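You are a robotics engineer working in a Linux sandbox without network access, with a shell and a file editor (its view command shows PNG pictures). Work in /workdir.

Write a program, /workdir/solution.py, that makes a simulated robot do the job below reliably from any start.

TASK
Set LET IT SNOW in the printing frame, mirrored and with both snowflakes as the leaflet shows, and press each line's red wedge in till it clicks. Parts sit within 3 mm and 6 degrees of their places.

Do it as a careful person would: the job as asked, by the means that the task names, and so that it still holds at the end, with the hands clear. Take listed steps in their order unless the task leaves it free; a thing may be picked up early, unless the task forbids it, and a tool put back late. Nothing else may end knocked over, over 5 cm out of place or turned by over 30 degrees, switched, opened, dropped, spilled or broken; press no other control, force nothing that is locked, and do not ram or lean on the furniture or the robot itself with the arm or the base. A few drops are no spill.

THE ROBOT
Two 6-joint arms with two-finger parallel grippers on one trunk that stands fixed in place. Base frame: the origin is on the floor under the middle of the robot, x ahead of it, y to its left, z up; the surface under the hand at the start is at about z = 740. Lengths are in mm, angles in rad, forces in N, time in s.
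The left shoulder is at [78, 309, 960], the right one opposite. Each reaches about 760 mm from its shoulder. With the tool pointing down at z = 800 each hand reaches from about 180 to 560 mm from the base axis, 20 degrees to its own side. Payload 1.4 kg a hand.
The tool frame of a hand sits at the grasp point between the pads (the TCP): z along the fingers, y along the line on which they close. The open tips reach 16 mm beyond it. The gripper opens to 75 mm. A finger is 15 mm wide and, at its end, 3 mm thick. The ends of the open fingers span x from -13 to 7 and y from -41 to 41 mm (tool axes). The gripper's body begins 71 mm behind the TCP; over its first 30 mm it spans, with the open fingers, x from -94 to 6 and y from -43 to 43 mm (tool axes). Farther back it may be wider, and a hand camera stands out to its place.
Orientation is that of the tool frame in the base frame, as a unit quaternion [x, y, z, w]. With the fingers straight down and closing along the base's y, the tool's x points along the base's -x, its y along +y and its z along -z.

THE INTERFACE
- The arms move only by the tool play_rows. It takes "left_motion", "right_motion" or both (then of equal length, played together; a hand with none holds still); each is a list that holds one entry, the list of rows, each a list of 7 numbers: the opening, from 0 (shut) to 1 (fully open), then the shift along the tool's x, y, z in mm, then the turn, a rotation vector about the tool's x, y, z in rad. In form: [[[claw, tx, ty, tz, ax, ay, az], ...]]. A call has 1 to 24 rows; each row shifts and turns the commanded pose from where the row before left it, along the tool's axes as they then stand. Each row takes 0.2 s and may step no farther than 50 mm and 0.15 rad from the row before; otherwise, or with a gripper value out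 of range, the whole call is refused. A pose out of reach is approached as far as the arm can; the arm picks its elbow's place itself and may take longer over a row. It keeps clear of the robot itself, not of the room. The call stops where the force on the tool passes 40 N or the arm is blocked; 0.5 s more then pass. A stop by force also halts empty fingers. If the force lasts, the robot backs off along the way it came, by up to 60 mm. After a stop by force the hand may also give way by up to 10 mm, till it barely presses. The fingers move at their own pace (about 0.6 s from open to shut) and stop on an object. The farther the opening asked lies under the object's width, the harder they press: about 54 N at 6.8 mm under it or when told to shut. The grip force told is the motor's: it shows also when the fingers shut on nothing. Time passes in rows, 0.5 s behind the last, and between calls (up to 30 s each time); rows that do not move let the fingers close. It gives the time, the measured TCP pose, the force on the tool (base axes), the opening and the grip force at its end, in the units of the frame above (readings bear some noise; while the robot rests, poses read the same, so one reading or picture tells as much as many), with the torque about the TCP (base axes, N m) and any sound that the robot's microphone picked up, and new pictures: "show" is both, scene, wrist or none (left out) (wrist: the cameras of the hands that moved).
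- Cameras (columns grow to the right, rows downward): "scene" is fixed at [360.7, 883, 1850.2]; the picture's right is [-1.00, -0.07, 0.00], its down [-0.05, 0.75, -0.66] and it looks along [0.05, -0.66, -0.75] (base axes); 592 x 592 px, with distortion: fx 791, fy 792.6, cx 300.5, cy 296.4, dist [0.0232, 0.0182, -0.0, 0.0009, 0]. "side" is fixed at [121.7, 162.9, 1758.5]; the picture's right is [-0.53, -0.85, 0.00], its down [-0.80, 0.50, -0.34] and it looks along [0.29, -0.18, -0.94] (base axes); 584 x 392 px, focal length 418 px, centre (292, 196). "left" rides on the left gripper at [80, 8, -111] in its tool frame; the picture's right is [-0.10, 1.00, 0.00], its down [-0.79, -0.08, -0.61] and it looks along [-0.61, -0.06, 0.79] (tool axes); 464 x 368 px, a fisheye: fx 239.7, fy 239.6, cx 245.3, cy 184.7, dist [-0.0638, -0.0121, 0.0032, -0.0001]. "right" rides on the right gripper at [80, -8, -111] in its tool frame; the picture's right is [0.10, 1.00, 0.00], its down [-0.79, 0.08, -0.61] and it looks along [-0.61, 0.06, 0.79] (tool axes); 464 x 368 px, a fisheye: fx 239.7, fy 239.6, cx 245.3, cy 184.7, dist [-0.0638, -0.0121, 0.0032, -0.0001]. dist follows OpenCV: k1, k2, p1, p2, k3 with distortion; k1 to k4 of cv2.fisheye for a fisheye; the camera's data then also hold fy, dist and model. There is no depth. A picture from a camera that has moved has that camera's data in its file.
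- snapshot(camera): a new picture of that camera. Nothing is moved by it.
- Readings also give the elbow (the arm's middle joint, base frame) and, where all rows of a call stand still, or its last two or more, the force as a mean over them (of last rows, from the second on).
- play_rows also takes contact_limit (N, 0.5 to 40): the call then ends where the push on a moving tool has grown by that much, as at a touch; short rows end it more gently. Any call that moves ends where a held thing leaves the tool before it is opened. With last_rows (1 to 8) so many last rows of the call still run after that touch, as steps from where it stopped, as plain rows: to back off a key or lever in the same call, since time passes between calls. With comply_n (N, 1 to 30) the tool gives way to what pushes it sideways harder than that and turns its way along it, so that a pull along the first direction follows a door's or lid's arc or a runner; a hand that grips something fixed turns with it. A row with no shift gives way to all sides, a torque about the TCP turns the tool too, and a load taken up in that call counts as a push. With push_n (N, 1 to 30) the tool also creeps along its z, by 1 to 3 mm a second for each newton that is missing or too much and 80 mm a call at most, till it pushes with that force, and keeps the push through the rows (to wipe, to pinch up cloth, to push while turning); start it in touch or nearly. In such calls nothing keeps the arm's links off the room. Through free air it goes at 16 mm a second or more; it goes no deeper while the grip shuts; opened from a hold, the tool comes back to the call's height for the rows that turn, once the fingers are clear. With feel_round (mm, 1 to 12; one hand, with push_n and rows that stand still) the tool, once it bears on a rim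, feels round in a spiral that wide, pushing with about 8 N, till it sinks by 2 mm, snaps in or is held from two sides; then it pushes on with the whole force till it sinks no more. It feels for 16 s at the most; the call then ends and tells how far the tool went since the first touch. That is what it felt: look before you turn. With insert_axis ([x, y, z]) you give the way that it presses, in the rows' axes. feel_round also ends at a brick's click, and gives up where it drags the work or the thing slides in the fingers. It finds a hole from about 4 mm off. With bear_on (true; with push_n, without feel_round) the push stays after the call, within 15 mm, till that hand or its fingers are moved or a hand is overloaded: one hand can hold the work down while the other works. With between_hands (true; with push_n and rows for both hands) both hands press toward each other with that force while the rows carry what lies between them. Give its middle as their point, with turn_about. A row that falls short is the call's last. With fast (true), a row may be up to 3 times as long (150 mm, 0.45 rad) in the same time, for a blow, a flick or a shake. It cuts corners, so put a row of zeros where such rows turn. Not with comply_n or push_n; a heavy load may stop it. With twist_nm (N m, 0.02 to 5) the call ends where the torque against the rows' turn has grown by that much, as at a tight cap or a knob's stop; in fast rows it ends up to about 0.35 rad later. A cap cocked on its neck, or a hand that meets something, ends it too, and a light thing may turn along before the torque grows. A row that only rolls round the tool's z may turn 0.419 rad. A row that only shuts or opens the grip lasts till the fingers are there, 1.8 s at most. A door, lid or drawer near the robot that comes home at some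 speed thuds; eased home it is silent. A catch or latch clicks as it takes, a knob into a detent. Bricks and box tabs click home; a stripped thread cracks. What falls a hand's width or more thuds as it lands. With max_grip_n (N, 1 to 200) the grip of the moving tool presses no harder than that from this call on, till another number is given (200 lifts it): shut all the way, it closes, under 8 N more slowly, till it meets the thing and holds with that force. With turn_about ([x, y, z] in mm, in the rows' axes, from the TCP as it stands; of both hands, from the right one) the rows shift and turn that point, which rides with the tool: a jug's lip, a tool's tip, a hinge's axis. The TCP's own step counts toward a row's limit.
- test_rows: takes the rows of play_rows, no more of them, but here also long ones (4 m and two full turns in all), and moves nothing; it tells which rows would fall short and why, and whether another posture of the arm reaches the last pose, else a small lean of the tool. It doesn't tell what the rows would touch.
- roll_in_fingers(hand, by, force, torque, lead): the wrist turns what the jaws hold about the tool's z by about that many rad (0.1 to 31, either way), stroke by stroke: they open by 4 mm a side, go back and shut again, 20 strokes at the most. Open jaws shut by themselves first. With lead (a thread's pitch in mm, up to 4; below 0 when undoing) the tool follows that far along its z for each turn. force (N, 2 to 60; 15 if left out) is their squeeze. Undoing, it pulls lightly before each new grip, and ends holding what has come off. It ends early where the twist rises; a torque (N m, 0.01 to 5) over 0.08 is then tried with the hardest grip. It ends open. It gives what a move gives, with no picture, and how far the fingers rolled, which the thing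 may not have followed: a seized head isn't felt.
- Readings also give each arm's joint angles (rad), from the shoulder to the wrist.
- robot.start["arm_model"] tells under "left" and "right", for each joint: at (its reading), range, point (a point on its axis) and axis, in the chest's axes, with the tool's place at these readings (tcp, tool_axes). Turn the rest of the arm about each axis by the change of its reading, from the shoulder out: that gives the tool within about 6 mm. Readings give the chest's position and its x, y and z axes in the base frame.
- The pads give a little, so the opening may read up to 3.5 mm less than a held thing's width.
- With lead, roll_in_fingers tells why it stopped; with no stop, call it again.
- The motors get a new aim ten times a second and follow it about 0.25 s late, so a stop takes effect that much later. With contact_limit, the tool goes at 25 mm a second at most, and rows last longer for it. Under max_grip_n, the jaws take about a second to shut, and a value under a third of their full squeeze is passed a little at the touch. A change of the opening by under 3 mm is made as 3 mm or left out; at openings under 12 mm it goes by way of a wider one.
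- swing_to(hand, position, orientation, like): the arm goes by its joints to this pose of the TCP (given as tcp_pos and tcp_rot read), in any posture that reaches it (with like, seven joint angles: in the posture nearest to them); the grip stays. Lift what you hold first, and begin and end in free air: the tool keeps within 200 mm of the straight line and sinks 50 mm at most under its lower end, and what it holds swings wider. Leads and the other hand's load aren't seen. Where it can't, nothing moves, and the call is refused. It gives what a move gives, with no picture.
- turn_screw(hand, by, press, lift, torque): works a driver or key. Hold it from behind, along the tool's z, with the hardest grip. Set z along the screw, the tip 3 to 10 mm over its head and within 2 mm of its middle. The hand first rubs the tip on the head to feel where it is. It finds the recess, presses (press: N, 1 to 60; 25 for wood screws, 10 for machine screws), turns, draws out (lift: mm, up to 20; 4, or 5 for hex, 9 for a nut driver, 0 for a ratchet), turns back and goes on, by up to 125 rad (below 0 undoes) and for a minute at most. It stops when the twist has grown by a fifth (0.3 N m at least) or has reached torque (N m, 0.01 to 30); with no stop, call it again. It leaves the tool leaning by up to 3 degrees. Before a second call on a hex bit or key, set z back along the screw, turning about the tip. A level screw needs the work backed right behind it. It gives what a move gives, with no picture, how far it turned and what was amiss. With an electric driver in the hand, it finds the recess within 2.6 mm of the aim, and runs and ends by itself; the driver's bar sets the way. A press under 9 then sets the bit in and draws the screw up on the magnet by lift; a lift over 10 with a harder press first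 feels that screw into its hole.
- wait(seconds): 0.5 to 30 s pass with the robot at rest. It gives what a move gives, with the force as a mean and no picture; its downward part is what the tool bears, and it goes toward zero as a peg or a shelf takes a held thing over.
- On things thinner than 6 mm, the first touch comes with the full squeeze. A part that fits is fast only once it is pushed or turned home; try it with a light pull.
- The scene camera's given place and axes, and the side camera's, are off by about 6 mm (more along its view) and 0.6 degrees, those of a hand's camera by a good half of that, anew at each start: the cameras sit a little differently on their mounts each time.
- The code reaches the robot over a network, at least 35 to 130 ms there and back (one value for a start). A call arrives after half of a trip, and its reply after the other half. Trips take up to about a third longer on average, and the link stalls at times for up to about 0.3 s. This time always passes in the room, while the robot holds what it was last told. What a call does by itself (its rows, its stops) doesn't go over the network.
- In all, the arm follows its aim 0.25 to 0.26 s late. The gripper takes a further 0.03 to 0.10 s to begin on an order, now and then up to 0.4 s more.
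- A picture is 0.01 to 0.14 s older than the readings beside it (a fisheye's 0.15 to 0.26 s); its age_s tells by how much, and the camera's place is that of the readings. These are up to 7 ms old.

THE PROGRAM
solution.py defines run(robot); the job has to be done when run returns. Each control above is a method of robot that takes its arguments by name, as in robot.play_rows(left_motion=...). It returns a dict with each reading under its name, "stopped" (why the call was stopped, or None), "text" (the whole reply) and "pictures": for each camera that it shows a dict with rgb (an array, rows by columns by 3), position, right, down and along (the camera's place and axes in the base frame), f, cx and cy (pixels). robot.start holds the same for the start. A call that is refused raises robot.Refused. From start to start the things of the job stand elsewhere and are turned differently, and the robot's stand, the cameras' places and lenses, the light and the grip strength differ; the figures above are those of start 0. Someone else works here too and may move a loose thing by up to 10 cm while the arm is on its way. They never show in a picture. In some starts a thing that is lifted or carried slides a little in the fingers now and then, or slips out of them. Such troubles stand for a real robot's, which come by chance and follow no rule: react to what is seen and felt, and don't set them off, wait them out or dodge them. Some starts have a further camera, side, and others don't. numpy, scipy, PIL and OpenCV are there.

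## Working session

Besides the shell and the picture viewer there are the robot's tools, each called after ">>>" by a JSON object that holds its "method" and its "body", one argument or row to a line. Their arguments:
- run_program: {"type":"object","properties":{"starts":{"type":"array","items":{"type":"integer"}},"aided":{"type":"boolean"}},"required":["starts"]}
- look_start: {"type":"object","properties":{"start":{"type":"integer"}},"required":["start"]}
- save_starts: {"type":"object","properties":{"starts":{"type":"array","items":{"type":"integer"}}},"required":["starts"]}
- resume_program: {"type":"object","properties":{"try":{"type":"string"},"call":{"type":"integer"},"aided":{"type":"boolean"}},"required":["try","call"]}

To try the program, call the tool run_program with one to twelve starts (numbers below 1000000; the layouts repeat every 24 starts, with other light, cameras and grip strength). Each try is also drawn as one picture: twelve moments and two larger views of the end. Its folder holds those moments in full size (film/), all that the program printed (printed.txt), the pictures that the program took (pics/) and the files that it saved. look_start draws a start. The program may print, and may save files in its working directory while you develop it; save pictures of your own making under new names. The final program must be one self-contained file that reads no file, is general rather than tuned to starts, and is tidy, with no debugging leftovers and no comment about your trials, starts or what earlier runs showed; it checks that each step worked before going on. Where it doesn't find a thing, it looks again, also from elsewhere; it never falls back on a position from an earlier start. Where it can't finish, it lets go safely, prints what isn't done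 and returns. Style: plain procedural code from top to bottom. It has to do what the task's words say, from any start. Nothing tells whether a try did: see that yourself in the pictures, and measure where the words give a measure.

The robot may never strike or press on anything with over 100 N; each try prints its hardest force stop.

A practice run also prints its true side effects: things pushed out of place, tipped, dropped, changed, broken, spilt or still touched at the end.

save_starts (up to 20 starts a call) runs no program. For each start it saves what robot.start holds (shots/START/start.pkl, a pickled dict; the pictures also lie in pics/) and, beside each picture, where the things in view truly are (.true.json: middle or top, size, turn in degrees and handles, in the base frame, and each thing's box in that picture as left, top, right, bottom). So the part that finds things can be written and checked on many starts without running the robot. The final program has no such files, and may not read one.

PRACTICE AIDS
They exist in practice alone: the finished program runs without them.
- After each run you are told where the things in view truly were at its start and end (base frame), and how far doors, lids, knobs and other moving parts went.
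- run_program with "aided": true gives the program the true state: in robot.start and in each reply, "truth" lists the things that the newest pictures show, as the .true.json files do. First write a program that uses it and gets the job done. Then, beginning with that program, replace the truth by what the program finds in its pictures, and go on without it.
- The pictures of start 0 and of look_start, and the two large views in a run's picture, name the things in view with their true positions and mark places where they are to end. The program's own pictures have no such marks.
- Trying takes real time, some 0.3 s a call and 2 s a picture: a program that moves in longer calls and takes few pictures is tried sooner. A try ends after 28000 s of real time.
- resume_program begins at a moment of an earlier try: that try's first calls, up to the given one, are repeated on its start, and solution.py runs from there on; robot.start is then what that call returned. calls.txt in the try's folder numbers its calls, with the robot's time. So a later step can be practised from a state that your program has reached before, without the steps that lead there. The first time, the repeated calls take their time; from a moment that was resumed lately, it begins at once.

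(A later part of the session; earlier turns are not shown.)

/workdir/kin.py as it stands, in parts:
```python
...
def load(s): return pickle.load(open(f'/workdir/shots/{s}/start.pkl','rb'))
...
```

View /workdir/runs/003_start3/film.png

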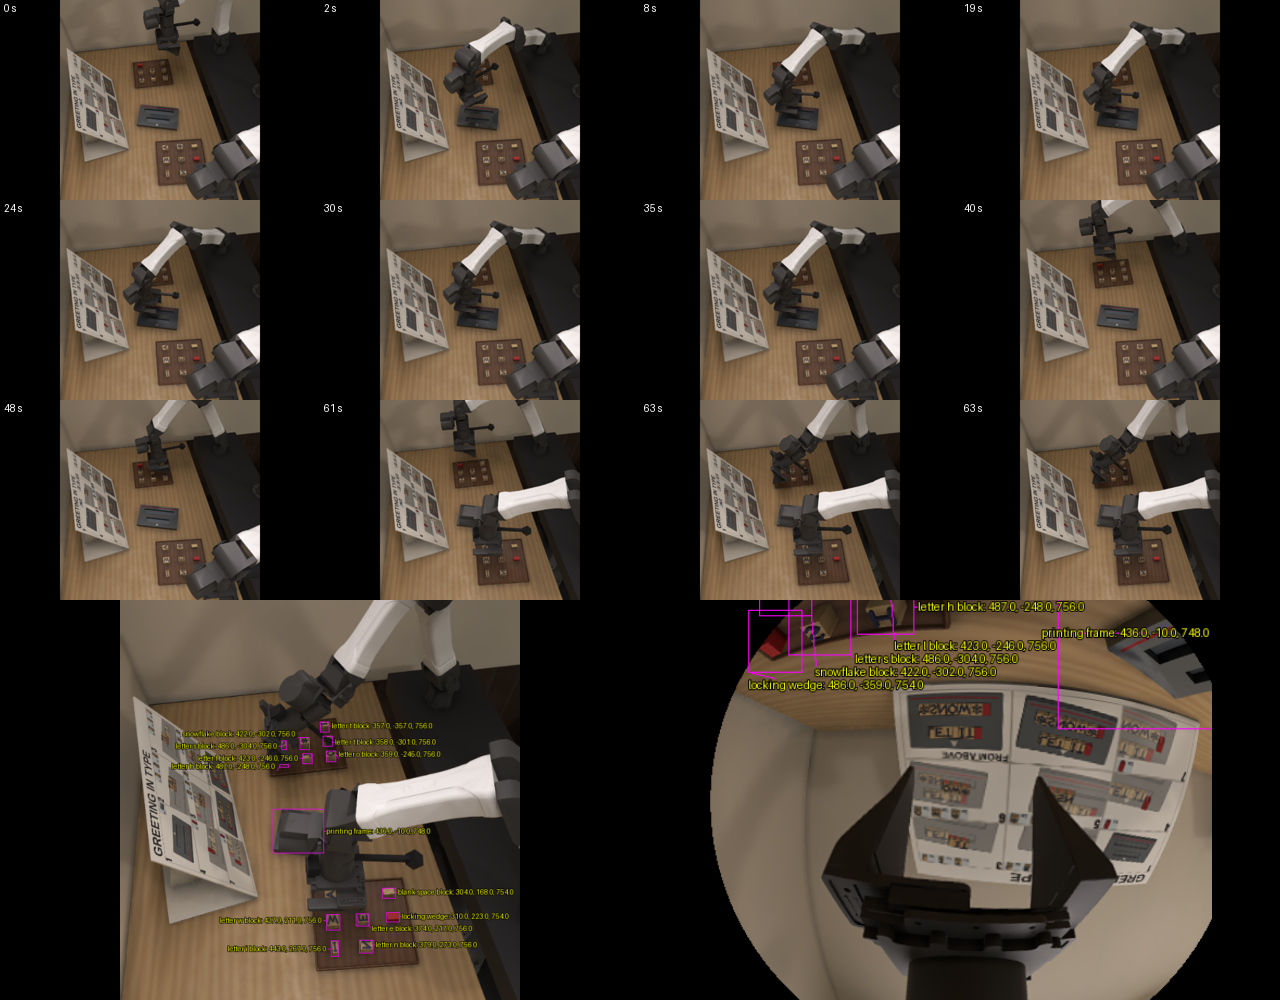

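```bash
cd /workdir; cat > mont.py <<'E'
import sys
from PIL import Image, ImageDraw
# mont.py out scale cols [crop=l,t,r,b] files
a=sys.argv[1:];out,sc,cols=a[0],float(a[1]),int(a[2]);fs=a[3:];crop=None
if fs[0].startswith('crop='): crop=tuple(map(int,fs[0][5:].split(',')));fs=fs[1:]
ims=[]
for f in fs:
    im=Image.open(f).convert('RGB')
    if crop: im=im.crop(crop)
    im=im.resize((int(im.width*sc),int(im.height*sc)),Image.BICUBIC)
    ImageDraw.Draw(im).text((3,3),f.split('/')[-1],fill=(255,255,0),font_size=14);ims.append(im)
w=max(i.width for i in ims);h=max(i.height for i in ims)
W=Image.new('RGB',(w*cols,h*((len(ims)+cols-1)//cols)))
for k,im in enumerate(ims): W.paste(im,(w*(k%cols),h*(k//cols)))
W.save(out)
E
P=runs/003_start3/pics; python3 mont.py v/a.png 2 2 $P/001_right.png $P/002_right.png $P/003_right.png $P/004_right.png;  python3 mont.py v/b.png 2.5 2 crop=60,0,420,230 $P/051_right.png $P/052_right.png $P/053_right.png $P/058_left.png $P/059_left.png $P/061_left.png
```

```text
(no output)
```

View /workdir/v/a.png

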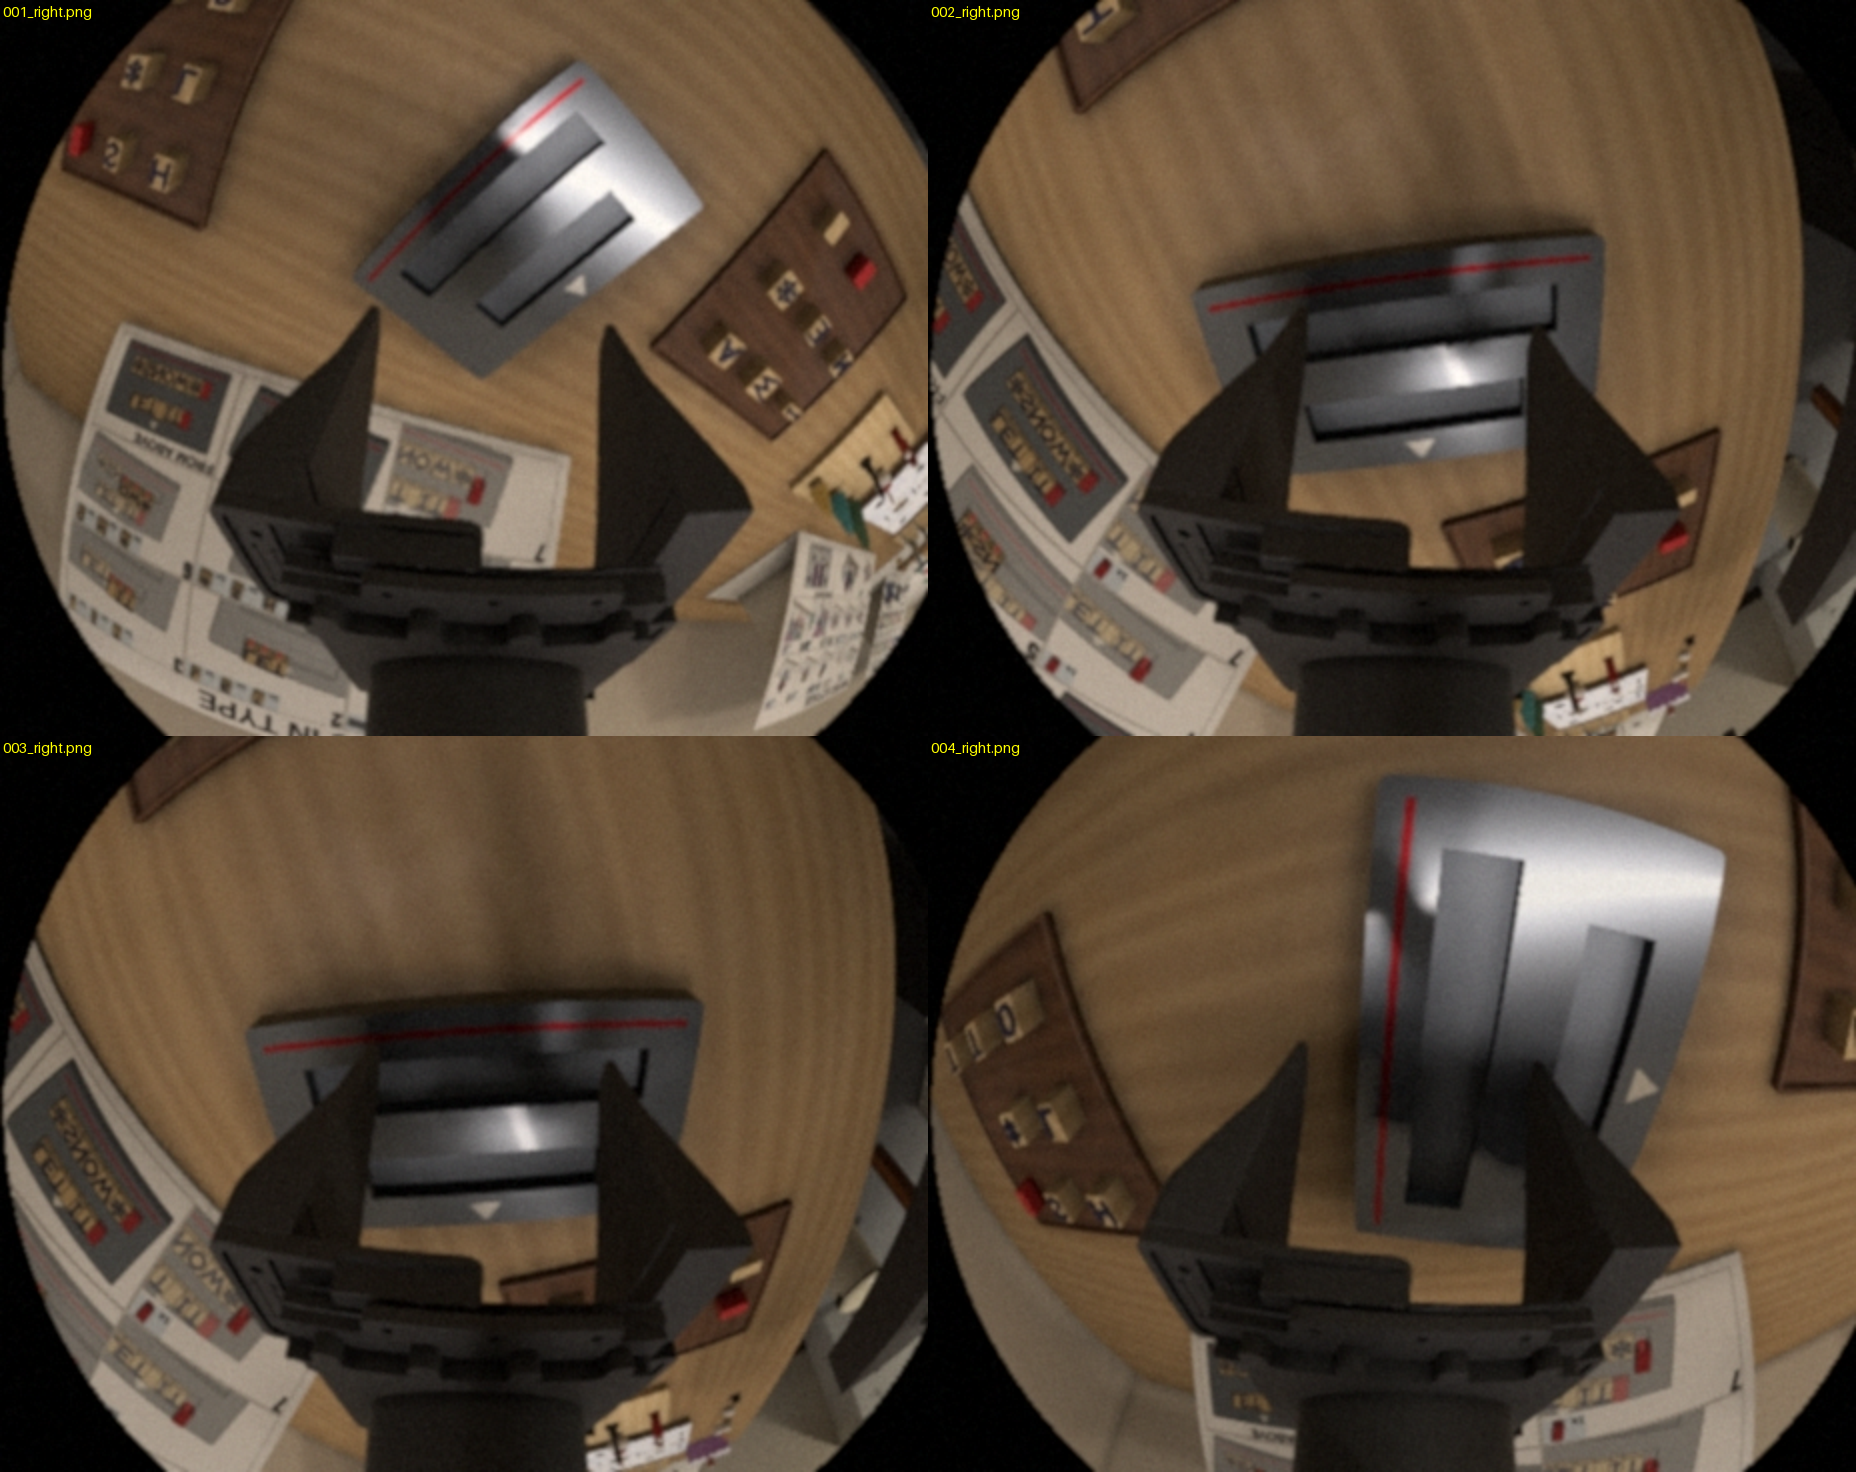

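View /workdir/v/b.png

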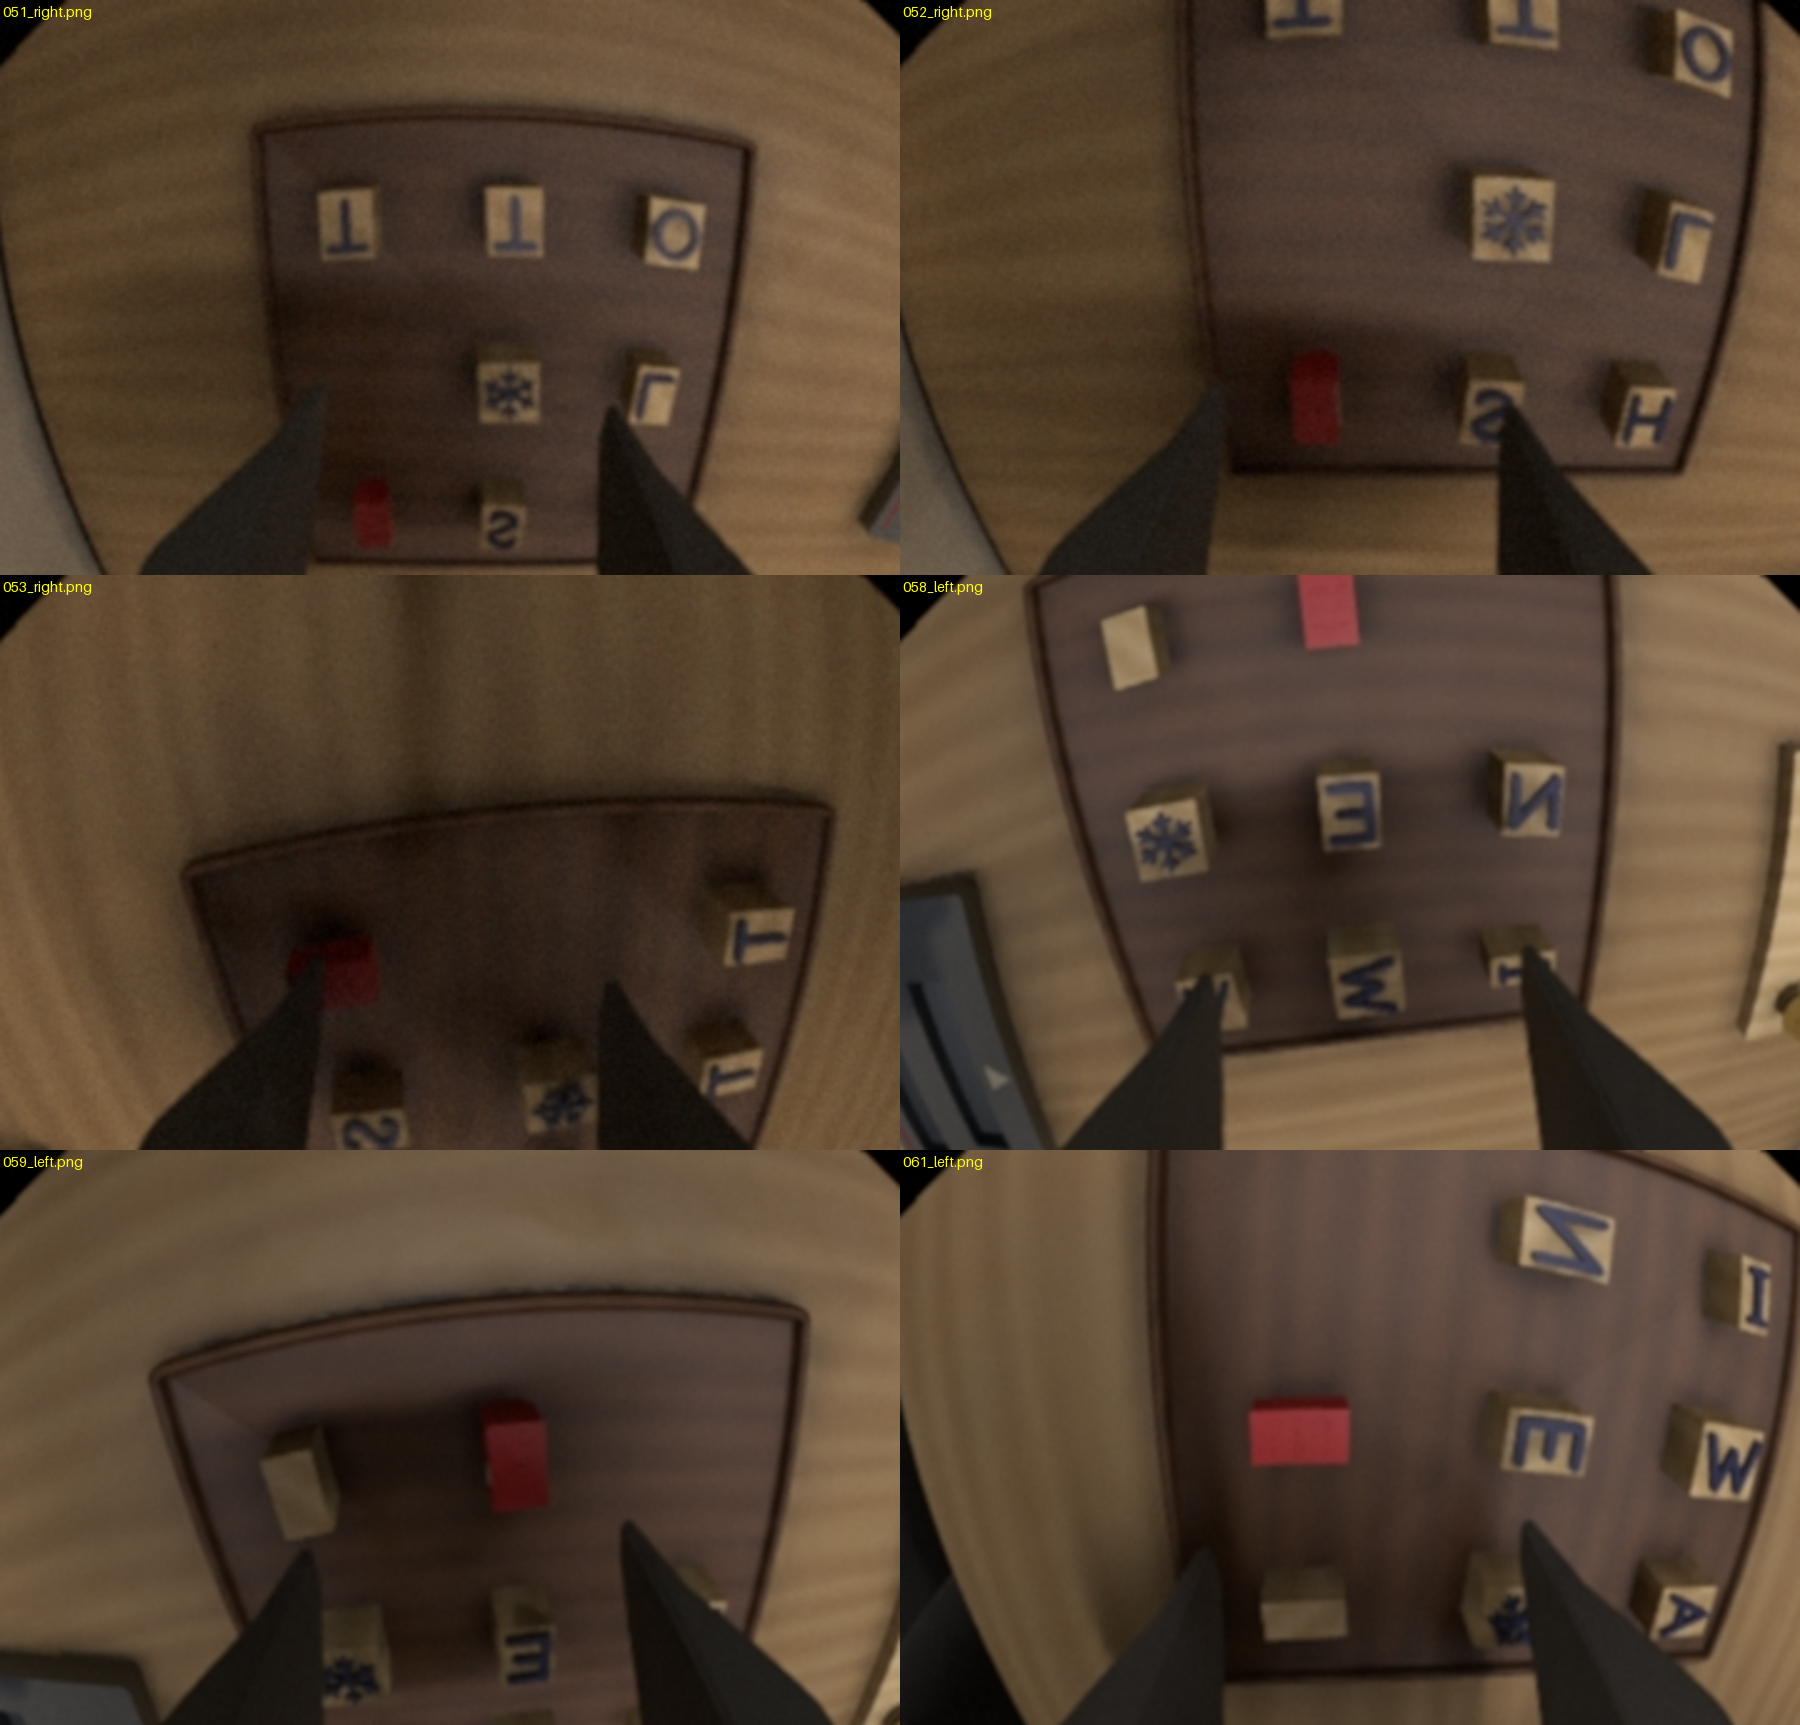

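```bash
cd /workdir; cat > lib0.py <<'E'
import numpy as np, pickle, cv2
from scipy.spatial.transform import Rotation as Rot
SIDE={'left':1,'right':-1}
def rx(a): c,s=np.cos(a),np.sin(a); return np.array([[1,0,0],[0,c,-s],[0,s,c]])
def ry(a): c,s=np.cos(a),np.sin(a); return np.array([[c,0,s],[0,1,0],[-s,0,c]])
def rz(a): c,s=np.cos(a),np.sin(a); return np.array([[c,-s,0],[s,c,0],[0,0,1]])
DOWN=np.diag([-1.,1,-1])
def pose(R,p):
    T=np.eye(4);T[:3,:3]=R;T[:3,3]=p;return T
def inv(T): return pose(T[:3,:3].T,-T[:3,:3].T@T[:3,3])
def fk(h,q):
    R=rz(q[0]);p=np.array([60.,300*SIDE[h],960])+R@[20,0,0]
    R=R@ry(q[1]);p=p+R@[0,0,264]
    R=R@ry(q[2]-np.pi/2);p=p+R@[245,0,60]
    R=R@ry(q[3]-np.pi/2);p=p+R@[0,0,-74]
    R=R@rx(q[4])@rz(q[5])@DOWN
    return pose(R,p+R@[44,0,166.27])
def ik(h,T):
    R=T[:3,:3];w=T[:3,3]-R@[44,0,166.27]-[60.,300*SIDE[h],960]
    q0=np.arctan2(w[1],w[0]);M=rz(-q0)@R@DOWN
    q4=-np.arcsin(M[1,2]);phi=np.arctan2(M[0,2],M[2,2]);q5=np.arctan2(M[1,0],M[1,1])
    r=np.hypot(w[0],w[1])-20+74*np.sin(phi);z=w[2]+74*np.cos(phi)
    a,b=264,np.hypot(245,60);d=np.hypot(r,z)
    if d>a+b: return None
    q1=np.arctan2(r,z)-np.arccos((a*a+d*d-b*b)/(2*a*d))
    q2=np.pi-np.arccos((a*a+b*b-d*d)/(2*a*b))+np.arctan2(60,245)
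    return np.array([q0,q1,q2,phi+np.pi-q1-q2,q4,q5])
def joints(r,h):
    j=r[h+'_joint angles'];s=SIDE[h]
    return np.array([-s*j[0],j[1],j[3],j[4],s*(j[5]-np.pi/2),s*j[6]])
def tcp(r,h): return pose(Rot.from_quat(r[h+'_tcp_rot']).as_matrix(),r[h+'_tcp_pos'])
def down(p,yaw,tilt=0): return pose(rz(np.radians(yaw))@ry(-np.radians(tilt))@DOWN,p)
def rel(A,B):
    D=inv(A)@B
    return [float(x) for x in (*D[:3,3],*Rot.from_matrix(D[:3,:3]).as_rotvec())]
def jac(h,q):
    T=fk(h,q);J=np.zeros((6,6))
    for i in range(6):
        d=np.zeros(6);d[i]=1e-5;U=fk(h,q+d)
        J[:3,i]=(U[:3,3]-T[:3,3])/1e-5;J[3:,i]=Rot.from_matrix(U[:3,:3]@T[:3,:3].T).as_rotvec()/1e-5
    return J
E
cat > t1.py <<'E'
from lib0 import *
np.set_printoptions(precision=4,suppress=True,linewidth=150)
for s in [0,3,5]:
    d=pickle.load(open(f'shots/{s}/start.pkl','rb'))
    for h in SIDE:
        q=joints(d,h);print(q,ik(h,tcp(d,h))-q,np.array(rel(fk(h,q),tcp(d,h))))
L=pickle.load(open('runs/003_start3/log.pkl','rb'))
for tag,h,p,R,r in L:
    if h=='left':
        q=joints(r,h);J=jac(h,q);tau=J[:3].T@r[h+'_force']/1000+J[3:].T@r[h+'_moment']
        print(q-ik(h,pose(R,p)),tau, r.get("left joints allow a turn about the tool's z of"),q[5],ik(h,pose(R,p))[5])
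print(L[-1][-1]['text'])
E
python3 t1.py
cat > body.py <<'E'
def run(robot):
    np.set_printoptions(precision=4,suppress=True,linewidth=150)
    log=[];s=robot.start
    cmd={h:tcp(s,h) for h in SIDE}
    def play(h,Ts,claw=1,tag='',**kw):
        rows=[]
        for T in Ts: rows.append([claw]+rel(cmd[h],T));cmd[h]=T
        r=robot.play_rows(**{h+'_motion':[rows]},**kw)
        log.append((tag,h,cmd[h],r))
        if r['stopped'] or 'out of reach' in r['text']: print(tag,r['text'])
        return r
    def go(h,T,hold=0,**kw):
        a,b=ik(h,cmd[h]),ik(h,T);d=np.array(rel(cmd[h],T))
        n=int(max(1,np.ceil(np.linalg.norm(d[:3])/30),np.ceil(np.abs(b-a).sum()/.14)))
        Ts=[fk(h,a+(b-a)*(i+1)/n) for i in range(n)]+[T]*hold
        while len(Ts)>24: play(h,Ts[:24]);Ts=Ts[24:]
        return play(h,Ts,**kw)
    fr=[t for t in s['truth'] if t['name']=='printing frame'][0];c=np.array(fr['centre'])
    h='right'
    go(h,down([c[0]-60,-150,880],10),tag='move')
    T0=down([c[0]+20,c[1],830],25)
    go(h,T0,tag='move',show='wrist')
    q0=ik(h,T0)
    for j,st in enumerate([.003,.004,.004,.008,.008,.008]):
        seq=list(range(1,11))+list(range(9,-11,-1))+list(range(-9,11))+[0]
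        for i,k in enumerate(seq):
            q=q0.copy();q[j]+=k*st
            kw=dict(show='wrist') if (i>=9 and k in(10,-10)) or (j>=3 and k in(-5,5) and i>9) else {}
            play(h,[fk(h,q)],tag='j%d'%j,**kw)
    for w in [.7,.45,.32,.15,0,1]:
        play(h,[cmd[h]]*4,claw=w,tag='claw',show='wrist')
    for yaw,tilt,dx,dy,z in [(-20,0,0,0,800),(-60,0,20,0,810),(70,0,0,20,810),(120,0,0,0,810),(25,30,40,0,800),(25,45,40,0,800),(25,0,-40,-20,795)]:
        go(h,down([c[0]+dx,c[1]+dy,z],yaw,tilt),hold=2,tag='view',show='wrist')
    pickle.dump(log,open('log.pkl','wb'))
E
cat lib0.py body.py > solution.py
```

```text
[ 0.461   0.113   1.813   1.239   0.0172 -0.449 ] [-0.0002 -0.0004  0.0004 -0.001   0.0005  0.0024] [-0.0997 -0.0446  0.038  -0.0008 -0.0006 -0.0022]
[ 0.29    0.241   1.546   1.34   -0.0022 -0.278 ] [-0.0009  0.0011  0.0012  0.0003  0.0008  0.0009] [ 0.2649 -0.2675  0.5229 -0.      0.0026 -0.    ]
[ 0.332   0.127   1.785   1.253   0.0172 -0.318 ] [-0.0013  0.0015 -0.0014  0.0023 -0.0001 -0.0004] [ 0.0484 -0.3698 -0.0341  0.0008  0.0023  0.0018]
[ 0.175   0.086   1.82    1.22    0.0088 -0.164 ] [-0.0004  0.0018  0.0001  0.0002 -0.001  -0.0006] [ 0.0411 -0.2626  0.4379  0.0013  0.0019  0.0011]
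[-0.546   0.267   1.602   1.255  -0.0158  0.527 ] [ 0.0002 -0.0005 -0.     -0.      0.001  -0.001 ] [-0.1173  0.2158 -0.12   -0.0006 -0.0009  0.0009]
[ 0.428   0.087   1.588   1.454   0.0068 -0.417 ] [-0.0006  0.0006 -0.0007  0.0005  0.0009 -0.0005] [-0.0778  0.051  -0.039  -0.0006  0.0007  0.001 ]
[ 0.0052 -0.0191  0.0309  0.0056  0.0092 -0.0172] [ 0.0249  0.3924  1.1499  0.8317  0.0483 -0.0722] [2.269, -1.92] 0.213 0.23021958727684372
[ 0.0032 -0.0126 -0.003   0.0371  0.0072 -0.0102] [ 0.0899 -0.1559 -0.1754 -0.0113  0.0413 -0.0298] [2.269, -1.745] 0.22 0.23021958727684372
[ 0.0088  0.0322 -0.0135  0.0337  0.0052 -0.0208] [-0.0291  0.0388 -0.5811 -0.5188 -0.0188  0.0102] [2.443, -1.745] 0.297 0.317798005809892
[ 0.0098  0.0284 -0.0174  0.0184  0.0052  0.037 ] [-0.2212 -0.0123 -0.9717 -0.7454 -0.1317 -0.0923] [0.873, -3.316] -1.028 -1.065005011200493
[-0.0049 -0.0264  0.0208 -0.0359  0.0092  0.0257] [0.1695 0.2434 1.0567 0.7677 0.0419 0.198 ] [0.698, -3.491] -1.278 -1.3036538059292009
[-0.0038  0.0235  0.023  -0.0271  0.0072 -0.0432] [-0.2266  0.542   0.3209 -0.1239 -0.0104 -0.0151] [2.269, -1.745] 0.187 0.23021958727684372
clock: 63.2
left_tcp_pos: [395.9, 211.6, 886.7]
left_tcp_rot: [0.011, 1.0, 0.006, -0.014]
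left_force: [-1.0, -0.1, -2.2]
left_moment: [0.03, -0.02, -0.07]
left_width: 75.1
left_gripper_force: 0.1
left_joint angles: [0.234, 0.527, 0.0, 1.534, 1.11, 1.578, 0.213]
left_elbow: [209.0, 264.9, 1188.1]
right_tcp_pos: [517.5, -173.2, 885.3]
right_tcp_rot: [0.006, 0.875, -0.004, 0.485]
right_force: [0.0, 0.2, 1.9]
right_moment: [-0.02, 0.01, 0.05]
right_width: 75.1
right_gripper_force: 0.1
right_joint angles: [0.361, 0.328, 0.0, 2.159, -0.325, 1.888, 0.206]
right_elbow: [158.0, -263.0, 1210.2]
right joints allow a turn about the tool's z of: [1.745, -2.269]
chest position: [-0.2, -0.0, 960.1]
chest axes: [[1.0, 0.0, 0.0], [0.0, 1.0, 0.0], [0.0, 0.0, 1.0]]
```

>>> {"method": "run_program", "body": {
  "starts": [6,19],
  "aided": true
}}

```text
start 6: the program ran to its end; ended at 264 s after 321 calls; force stops 0; side effects: none; picture: runs/004_start6/film.png
truly, at the start (base frame, mm): printing frame middle [393.0, -16.0, 748.0], turned -169.0 degrees; letter l block middle [469.0, -190.0, 756.0], turned -103.0 degrees; letter e block middle [448.0, 275.0, 756.0], turned 91.0 degrees; letter t block middle [387.0, -289.0, 756.0], turned -99.0 degrees; blank space block middle [387.0, 216.0, 754.0], turned -85.0 degrees; letter i block middle [509.0, 334.0, 756.0], turned 6.0 degrees; letter t block middle [396.0, -234.0, 756.0], turned -97.0 degrees; snowflake block middle [451.0, 219.0, 756.0], turned -89.0 degrees; letter s block middle [523.0, -256.0, 756.0], turned 77.0 degrees; letter n block middle [445.0, 331.0, 756.0], turned -90.0 degrees; letter o block middle [406.0, -179.0, 756.0], turned -101.0 degrees; letter w block middle [512.0, 278.0, 756.0], turned 4.0 degrees; snowflake block middle [459.0, -245.0, 756.0], turned -97.0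 degrees; locking wedge middle [513.0, -311.0, 754.0], turned -100.0 degrees; locking wedge middle [384.0, 271.0, 754.0], turned -87.0 degrees; shallow type tray middle [459.0, -245.0, 744.0], turned -100.0 degrees
truly, at the end (base frame, mm): printing frame middle [393.0, -16.0, 748.0], turned -169.0 degrees; letter l block middle [469.0, -190.0, 756.0], turned -103.0 degrees; letter e block middle [448.0, 275.0, 756.0], turned 91.0 degrees; letter t block middle [387.0, -289.0, 756.0], turned -99.0 degrees; blank space block middle [387.0, 216.0, 754.0], turned -85.0 degrees; letter i block middle [509.0, 334.0, 756.0], turned 6.0 degrees; letter t block middle [396.0, -234.0, 756.0], turned -97.0 degrees; snowflake block middle [451.0, 219.0, 756.0], turned -89.0 degrees; letter s block middle [523.0, -256.0, 756.0], turned 77.0 degrees; letter n block middle [445.0, 331.0, 756.0], turned -90.0 degrees; letter o block middle [406.0, -179.0, 756.0], turned -101.0 degrees; letter w block middle [512.0, 278.0, 756.0], turned 4.0 degrees; snowflake block middle [459.0, -245.0, 756.0], turned -97.0 degrees; locking wedge middle [513.0, -311.0, 754.0], turned -100.0 degrees; locking wedge middle [384.0, 271.0, 754.0], turned -87.0 degrees; letter h block middle [532.0, -201.0, 756.0], turned -100.0 degrees
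74.9
left_gripper_force: 0.1
left_joint angles: [0.6, 0.382, 0.0, 1.454, 1.295, 1.587, 0.59]
left_elbow: [157.8, 232.9, 1205.0]
right_tcp_pos: [387.6, -36.0, 834.4]
right_tcp_rot: [-0.263, 0.965, 0.012, 0.01]
right_force: [-3.2, -2.4, -0.6]
right_moment: [0.05, 0.02, -0.04]
right_width: 74.9
right_gripper_force: 0.1
right_joint angles: [0.66, 0.824, 0.0, 1.244, 1.047, 1.557, 0.127]
right_elbow: [229.0, -169.0, 1139.0]
right hand out of reach, approached as far as the arm can: row 1 (row 1: the arm would meet the other arm; short by 2.0 mm and 0.07 rad)
right joints allow a turn about the tool's z of: [1.92, 0.0]
chest position: [-0.2, 0.3, 959.9]
chest axes: [[1.0, 0.0, 0.0], [0.0, 1.0, 0.0], [0.0, 0.0, 1.0]]
view clock: 260.2
left_tcp_pos: [325.1, 91.5, 957.4]
left_tcp_rot: [0.005, 1.0, 0.004, 0.009]
left_force: [-0.1, 0.4, 0.6]
left_moment: [-0.02, -0.01, -0.01]
left_width: 74.9
left_gripper_force: 0.1
left_joint angles: [0.6, 0.382, 0.0, 1.454, 1.295, 1.587, 0.59]
left_elbow: [157.8, 232.9, 1205.0]
right_tcp_pos: [387.3, -36.2, 834.4]
right_tcp_rot: [-0.264, 0.964, 0.012, 0.009]
right_force: [-4.3, -2.7, -1.3]
right_moment: [0.07, -0.02, -0.03]
right_width: 74.9
right_gripper_force: 0.0
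right_joint angles: [0.66, 0.824, 0.0, 1.243, 1.049, 1.557, 0.126]
right_elbow: [229.0, -169.0, 1139.0]
right hand out of reach, approached as far as the arm can: row 1 (row 1: the arm would meet the other arm; short by 3.0 mm and 0.07 rad)
right joints allow a turn about the tool's z of: [1.92, 0.0]
chest position: [-0.2, 0.3, 959.9]
chest axes: [[1.0, 0.0, 0.0], [0.0, 1.0, 0.0], [0.0, 0.0, 1.0]]
view clock: 263.7
left_tcp_pos: [322.4, 93.0, 956.8]
left_tcp_rot: [0.007, 1.0, 0.008, 0.003]
left_force: [0.5, -0.1, 0.2]
left_moment: [0.02, 0.02, -0.01]
left_width: 74.9
left_gripper_force: 0.1
left_joint angles: [0.602, 0.386, 0.0, 1.456, 1.306, 1.587, 0.588]
left_elbow: [158.0, 232.1, 1205.1]
right_tcp_pos: [378.9, -41.4, 820.1]
right_tcp_rot: [-0.267, 0.958, 0.037, 0.097]
right_force: [-1.8, -1.5, -0.8]
right_moment: [0.07, -0.01, 0.0]
right_width: 74.9
right_gripper_force: 0.1
right_joint angles: [0.67, 0.632, 0.0, 1.625, 0.677, 1.58, 0.127]
right_elbow: [198.1, -191.2, 1172.9]
right hand out of reach, approached as far as the arm can: row 2 (row 2: the arm would meet the other arm; short by 4.0 mm and 0.035 rad)
right joints allow a turn about the tool's z of: [1.92, 0.0]
chest position: [-0.2, 0.3, 959.9]
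chest axes: [[1.0, 0.0, 0.0], [0.0, 1.0, 0.0], [0.0, 0.0, 1.0]]

start 19: the program ran to its end; ended at 277 s after 321 calls; force stops 0; side effects: none; picture: runs/004_start19/film.png
truly, at the start (base frame, mm): printing frame middle [396.0, -56.0, 748.0], turned -177.0 degrees; letter l block middle [440.0, -210.0, 756.0], turned -106.0 degrees; letter e block middle [368.0, 158.0, 756.0], turned 86.0 degrees; letter t block middle [353.0, -305.0, 756.0], turned -103.0 degrees; blank space block middle [302.0, 105.0, 754.0], turned -90.0 degrees; letter i block middle [434.0, 212.0, 756.0], turned 1.0 degrees; letter t block middle [365.0, -250.0, 756.0], turned -101.0 degrees; snowflake block middle [366.0, 103.0, 756.0], turned -94.0 degrees; letter s block middle [490.0, -279.0, 756.0], turned 74.0 degrees; letter n block middle [370.0, 214.0, 756.0], turned -95.0 degrees; letter o block middle [378.0, -196.0, 756.0], turned -104.0 degrees; letter w block middle [432.0, 156.0, 756.0], turned -1.0 degrees; snowflake block middle [428.0, -265.0, 756.0], turned -101.0 degrees; locking wedge middle [477.0, -334.0, 754.0], turned -103.0 degrees; locking wedge middle [304.0, 161.0, 754.0], turned -92.0 degrees; shallow type tray middle [428.0, -265.0, 744.0], turned -103.0 degrees
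truly, at the end (base frame, mm): printing frame middle [396.0, -56.0, 748.0], turned -177.0 degrees; letter l block middle [440.0, -210.0, 756.0], turned -106.0 degrees; letter e block middle [368.0, 158.0, 756.0], turned 86.0 degrees; letter t block middle [353.0, -305.0, 756.0], turned -103.0 degrees; blank space block middle [302.0, 105.0, 754.0], turned -90.0 degrees; letter i block middle [434.0, 212.0, 756.0], turned 1.0 degrees; letter t block middle [365.0, -250.0, 756.0], turned -101.0 degrees; snowflake block middle [366.0, 103.0, 756.0], turned -94.0 degrees; letter s block middle [490.0, -279.0, 756.0], turned 74.0 degrees; letter n block middle [370.0, 214.0, 756.0], turned -95.0 degrees; letter o block middle [378.0, -196.0, 756.0], turned -104.0 degrees; letter w block middle [432.0, 156.0, 756.0], turned -1.0 degrees; snowflake block middle [428.0, -265.0, 756.0], turned -101.0 degrees; locking wedge middle [477.0, -334.0, 754.0], turned -103.0 degrees; locking wedge middle [304.0, 161.0, 754.0], turned -92.0 degrees; letter a block middle [430.0, 100.0, 756.0], turned -90.0 degrees

left_joint angles: [0.852, 0.445, 0.0, 1.351, 1.321, 1.592, 0.838]
left_elbow: [147.9, 199.1, 1198.0]
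right_tcp_pos: [371.1, -89.5, 846.1]
right_tcp_rot: [0.03, 0.999, 0.012, 0.007]
right_force: [-2.9, -1.9, 0.2]
right_moment: [0.04, -0.05, -0.04]
right_width: 74.5
right_gripper_force: 0.0
right_joint angles: [0.525, 0.604, 0.0, 1.574, 0.939, 1.559, 0.585]
right_elbow: [207.1, -215.0, 1177.1]
right hand out of reach, approached as far as the arm can: row 1 (row 1: the arm would meet the other arm; short by 3.0 mm and 0.087 rad)
right joints allow a turn about the tool's z of: [1.396, 0.0]
chest position: [0.1, -0.0, 960.0]
chest axes: [[1.0, 0.0, 0.0], [0.0, 1.0, 0.0], [0.0, 0.0, 1.0]]
view clock: 271.3
left_tcp_pos: [276.3, 8.3, 960.4]
left_tcp_rot: [0.007, 1.0, -0.002, 0.016]
left_force: [0.0, -1.2, 0.6]
left_moment: [-0.02, -0.02, -0.05]
left_width: 75.0
left_gripper_force: 0.0
left_joint angles: [0.852, 0.445, 0.0, 1.351, 1.321, 1.592, 0.838]
left_elbow: [147.9, 199.1, 1198.0]
right_tcp_pos: [371.1, -89.4, 846.1]
right_tcp_rot: [0.03, 0.999, 0.012, 0.007]
right_force: [-3.3, -1.8, -0.3]
right_moment: [0.03, -0.03, -0.01]
right_width: 74.5
right_gripper_force: 0.0
right_joint angles: [0.525, 0.604, 0.0, 1.574, 0.939, 1.559, 0.585]
right_elbow: [207.1, -215.0, 1177.1]
right hand out of reach, approached as far as the arm can: row 1 (row 1: the arm would meet the other arm; short by 3.0 mm and 0.087 rad)
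right joints allow a turn about the tool's z of: [1.396, 0.0]
chest position: [0.1, -0.0, 960.0]
chest axes: [[1.0, 0.0, 0.0], [0.0, 1.0, 0.0], [0.0, 0.0, 1.0]]
view clock: 276.7
left_tcp_pos: [276.3, 8.3, 960.4]
left_tcp_rot: [0.007, 1.0, -0.002, 0.016]
left_force: [-0.7, 0.9, -0.1]
left_moment: [0.02, 0.02, -0.01]
left_width: 75.0
left_gripper_force: 0.0
left_joint angles: [0.852, 0.445, 0.0, 1.351, 1.321, 1.592, 0.838]
left_elbow: [147.9, 199.1, 1198.0]
right_tcp_pos: [324.2, -75.8, 865.9]
right_tcp_rot: [0.016, 0.968, 0.008, -0.249]
right_force: [-3.5, -1.6, 0.3]
right_moment: [-0.04, -0.07, -0.04]
right_width: 74.5
right_gripper_force: 0.1
right_joint angles: [0.52, 0.911, 0.0, 1.157, 1.508, 1.307, 0.494]
right_elbow: [258.0, -185.9, 1122.0]
right hand out of reach, approached as far as the arm can: row 12 (row 12: joint 4 at its end (1 is at the shoulder); short by 6.0 mm and 0.052 rad)
right joints allow a turn about the tool's z of: [1.571, -0.175]
chest position: [0.1, -0.0, 960.0]
chest axes: [[1.0, 0.0, 0.0], [0.0, 1.0, 0.0], [0.0, 0.0, 1.0]]
```

```bash
cd /workdir; python3 - <<'E'
s=open('body.py').read()
s=s.replace("    h='right'\n","    h='right'\n    go('left',down([280,380,930],20),tag='park')\n").replace("print(tag,r['text'])","print(tag,r['stopped'],[l for l in r['text'].split('\\n') if 'reach' in l])")
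open('body.py','w').write(s)
E
cat lib0.py body.py > solution.py
```

```text
(no output)
```

>>> {"method": "run_program", "body": {
  "starts": [6,19],
  "aided": true
}}

```text
start 6: the program ran to its end; ended at 281 s after 322 calls; force stops 0; side effects: none; picture: runs/005_start6/film.png
truly, at the start (base frame, mm): printing frame middle [393.0, -16.0, 748.0], turned -169.0 degrees; letter l block middle [469.0, -190.0, 756.0], turned -103.0 degrees; letter e block middle [448.0, 275.0, 756.0], turned 91.0 degrees; letter t block middle [387.0, -289.0, 756.0], turned -99.0 degrees; blank space block middle [387.0, 216.0, 754.0], turned -85.0 degrees; letter i block middle [509.0, 334.0, 756.0], turned 6.0 degrees; letter t block middle [396.0, -234.0, 756.0], turned -97.0 degrees; snowflake block middle [451.0, 219.0, 756.0], turned -89.0 degrees; letter s block middle [523.0, -256.0, 756.0], turned 77.0 degrees; letter n block middle [445.0, 331.0, 756.0], turned -90.0 degrees; letter o block middle [406.0, -179.0, 756.0], turned -101.0 degrees; letter w block middle [512.0, 278.0, 756.0], turned 4.0 degrees; snowflake block middle [459.0, -245.0, 756.0], turned -97.0 degrees; locking wedge middle [513.0, -311.0, 754.0], turned -100.0 degrees; locking wedge middle [384.0, 271.0, 754.0], turned -87.0 degrees; shallow type tray middle [459.0, -245.0, 744.0], turned -100.0 degrees
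truly, at the end (base frame, mm): printing frame middle [478.0, -16.0, 748.0], turned -168.0 degrees; letter l block middle [469.0, -190.0, 756.0], turned -103.0 degrees; letter e block middle [448.0, 275.0, 756.0], turned 91.0 degrees; letter t block middle [387.0, -289.0, 756.0], turned -99.0 degrees; blank space block middle [387.0, 216.0, 754.0], turned -85.0 degrees; letter i block middle [509.0, 334.0, 756.0], turned 6.0 degrees; letter t block middle [396.0, -234.0, 756.0], turned -97.0 degrees; snowflake block middle [451.0, 219.0, 756.0], turned -89.0 degrees; letter s block middle [523.0, -256.0, 756.0], turned 77.0 degrees; letter n block middle [445.0, 331.0, 756.0], turned -90.0 degrees; letter o block middle [406.0, -179.0, 756.0], turned -101.0 degrees; letter w block middle [512.0, 278.0, 756.0], turned 4.0 degrees; snowflake block middle [459.0, -245.0, 756.0], turned -97.0 degrees; locking wedge middle [513.0, -311.0, 754.0], turned -100.0 degrees; locking wedge middle [384.0, 271.0, 754.0], turned -87.0 degrees; shallow type tray middle [459.0, -245.0, 744.0], turned -100.0 degrees

start 19: the program ran to its end; ended at 295 s after 322 calls; force stops 0; side effects: none; picture: runs/005_start19/film.png
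truly, at the start (base frame, mm): printing frame middle [396.0, -56.0, 748.0], turned -177.0 degrees; letter l block middle [440.0, -210.0, 756.0], turned -106.0 degrees; letter e block middle [368.0, 158.0, 756.0], turned 86.0 degrees; letter t block middle [353.0, -305.0, 756.0], turned -103.0 degrees; blank space block middle [302.0, 105.0, 754.0], turned -90.0 degrees; letter i block middle [434.0, 212.0, 756.0], turned 1.0 degrees; letter t block middle [365.0, -250.0, 756.0], turned -101.0 degrees; snowflake block middle [366.0, 103.0, 756.0], turned -94.0 degrees; letter s block middle [490.0, -279.0, 756.0], turned 74.0 degrees; letter n block middle [370.0, 214.0, 756.0], turned -95.0 degrees; letter o block middle [378.0, -196.0, 756.0], turned -104.0 degrees; letter w block middle [432.0, 156.0, 756.0], turned -1.0 degrees; snowflake block middle [428.0, -265.0, 756.0], turned -101.0 degrees; locking wedge middle [477.0, -334.0, 754.0], turned -103.0 degrees; locking wedge middle [304.0, 161.0, 754.0], turned -92.0 degrees; shallow type tray middle [428.0, -265.0, 744.0], turned -103.0 degrees
truly, at the end (base frame, mm): printing frame middle [396.0, -56.0, 748.0], turned -177.0 degrees; letter l block middle [440.0, -210.0, 756.0], turned -106.0 degrees; letter e block middle [368.0, 158.0, 756.0], turned 86.0 degrees; letter t block middle [353.0, -305.0, 756.0], turned -103.0 degrees; blank space block middle [302.0, 105.0, 754.0], turned -90.0 degrees; letter i block middle [434.0, 212.0, 756.0], turned 1.0 degrees; letter t block middle [365.0, -250.0, 756.0], turned -101.0 degrees; snowflake block middle [366.0, 103.0, 756.0], turned -94.0 degrees; letter s block middle [490.0, -279.0, 756.0], turned 74.0 degrees; letter n block middle [370.0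, 214.0, 756.0], turned -95.0 degrees; letter o block middle [378.0, -196.0, 756.0], turned -104.0 degrees; letter w block middle [432.0, 156.0, 756.0], turned -1.0 degrees; snowflake block middle [428.0, -265.0, 756.0], turned -101.0 degrees; locking wedge middle [477.0, -334.0, 754.0], turned -103.0 degrees; locking wedge middle [304.0, 161.0, 754.0], turned -92.0 degrees; shallow type tray middle [428.0, -265.0, 744.0], turned -103.0 degrees
```

```bash
cd /workdir; python3 -c "import matplotlib; print(matplotlib.__version__)"; cat > plot.py <<'E'
import numpy as np
from PIL import Image, ImageDraw
COL=[(200,0,0),(0,120,0),(0,0,220),(200,120,0),(160,0,160),(0,150,150),(0,0,0)]
def panels(P,cols,out,w=420,h=320):
    rows=(len(P)+cols-1)//cols;im=Image.new('RGB',(w*cols,h*rows),'white');d=ImageDraw.Draw(im)
    for k,(title,series) in enumerate(P):
        ox,oy=w*(k%cols)+40,h*(k//cols)+18;W,H=w-50,h-40
        X=np.concatenate([np.asarray(s[0],float) for s in series]);Y=np.concatenate([np.asarray(s[1],float) for s in series])
        x0,x1,y0,y1=X.min(),X.max()+1e-9,Y.min(),Y.max()+1e-9
        d.text((ox,oy-15),title,fill='black')
        for t in np.linspace(0,1,5):
            d.line([ox+t*W,oy,ox+t*W,oy+H],fill=(220,220,220));d.line([ox,oy+t*H,ox+W,oy+t*H],fill=(220,220,220))
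            d.text((ox+t*W-10,oy+H+3),'%.3g'%(x0+t*(x1-x0)),fill='black');d.text((ox-38,oy+H-t*H-5),'%.3g'%(y0+t*(y1-y0)),fill='black')
        for i,s in enumerate(series):
            pts=[(ox+(x-x0)/(x1-x0)*W,oy+H-(y-y0)/(y1-y0)*H) for x,y in zip(s[0],s[1])]
            if len(s)<3 and len(pts)>1: d.line(pts,fill=COL[i%7])
            for x,y in pts: d.ellipse([x-1.5,y-1.5,x+1.5,y+1.5],fill=COL[i%7])
    im.save(out)
E
cat > t2.py <<'E'
from lib0 import *
from plot import panels
P=[];P2=[]
for s in [6,19]:
    L=pickle.load(open(f'runs/005_start{s}/log.pkl','rb'))
    q0=ik('right',L[2][2])
    for j in range(6):
        E=[e for e in L if e[0]=='j%d'%j]
        qc=np.array([ik('right',e[2])-q0 for e in E])*1000;qm=np.array([joints(e[3],'right')-q0 for e in E])*1000
        P.append((f's{s} j{j}',[(qc[:,j],qm[:,j])]))
        tau=[]
        for e in E:
            r=e[3];q=joints(r,'right');J=jac('right',q);tau.append(J[:3].T@r['right_force']/1000+J[3:].T@r['right_moment'])
        tau=np.array(tau)
        print(s,j,np.polyfit((qm-qc)[:,j]/1000,tau[:,j],1).round(2),'others range',np.ptp(qm,axis=0).round(0))
panels(P,3,'v/a.png')
E
python3 t2.py
```

```text
6 0 [12.37 -0.02] others range [40.  8. 15. 10.  4.  7.]
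6 1 [-3.18  0.21] others range [ 3. 35.  8.  6.  2.  2.]
6 2 [58.51  0.53] others range [ 2.  4. 60.  5.  1.  1.]
6 3 [ 9.34 -0.07] others range [  4.   2.  10. 133.   2.   2.]
6 4 [1.83 0.01] others range [  4.   2.   2.  12. 117.   0.]
6 5 [2.04 0.  ] others range [  4.   1.   9.   5.   9. 120.]
19 0 [15.58 -0.04] others range [47. 12. 21. 14.  3.  5.]
19 1 [-1.37  0.11] others range [ 5. 31.  7.  7.  1.  2.]
19 2 [58.3  0.3] others range [ 3.  3. 70.  3.  2.  2.]
19 3 [ 7.37 -0.04] others range [  1.   4.  21. 122.   2.   1.]
19 4 [2.83 0.  ] others range [  5.   3.   6.   8. 118.   2.]
19 5 [ 1.55 -0.01] others range [  3.   2.   1.   2.   5. 132.]Traceback (most recent call last):
  File "<string>", line 1, in <module>
    import matplotlib; print(matplotlib.__version__)
    ^^^^^^^^^^^^^^^^^
ModuleNotFoundError: No module named 'matplotlib'
```

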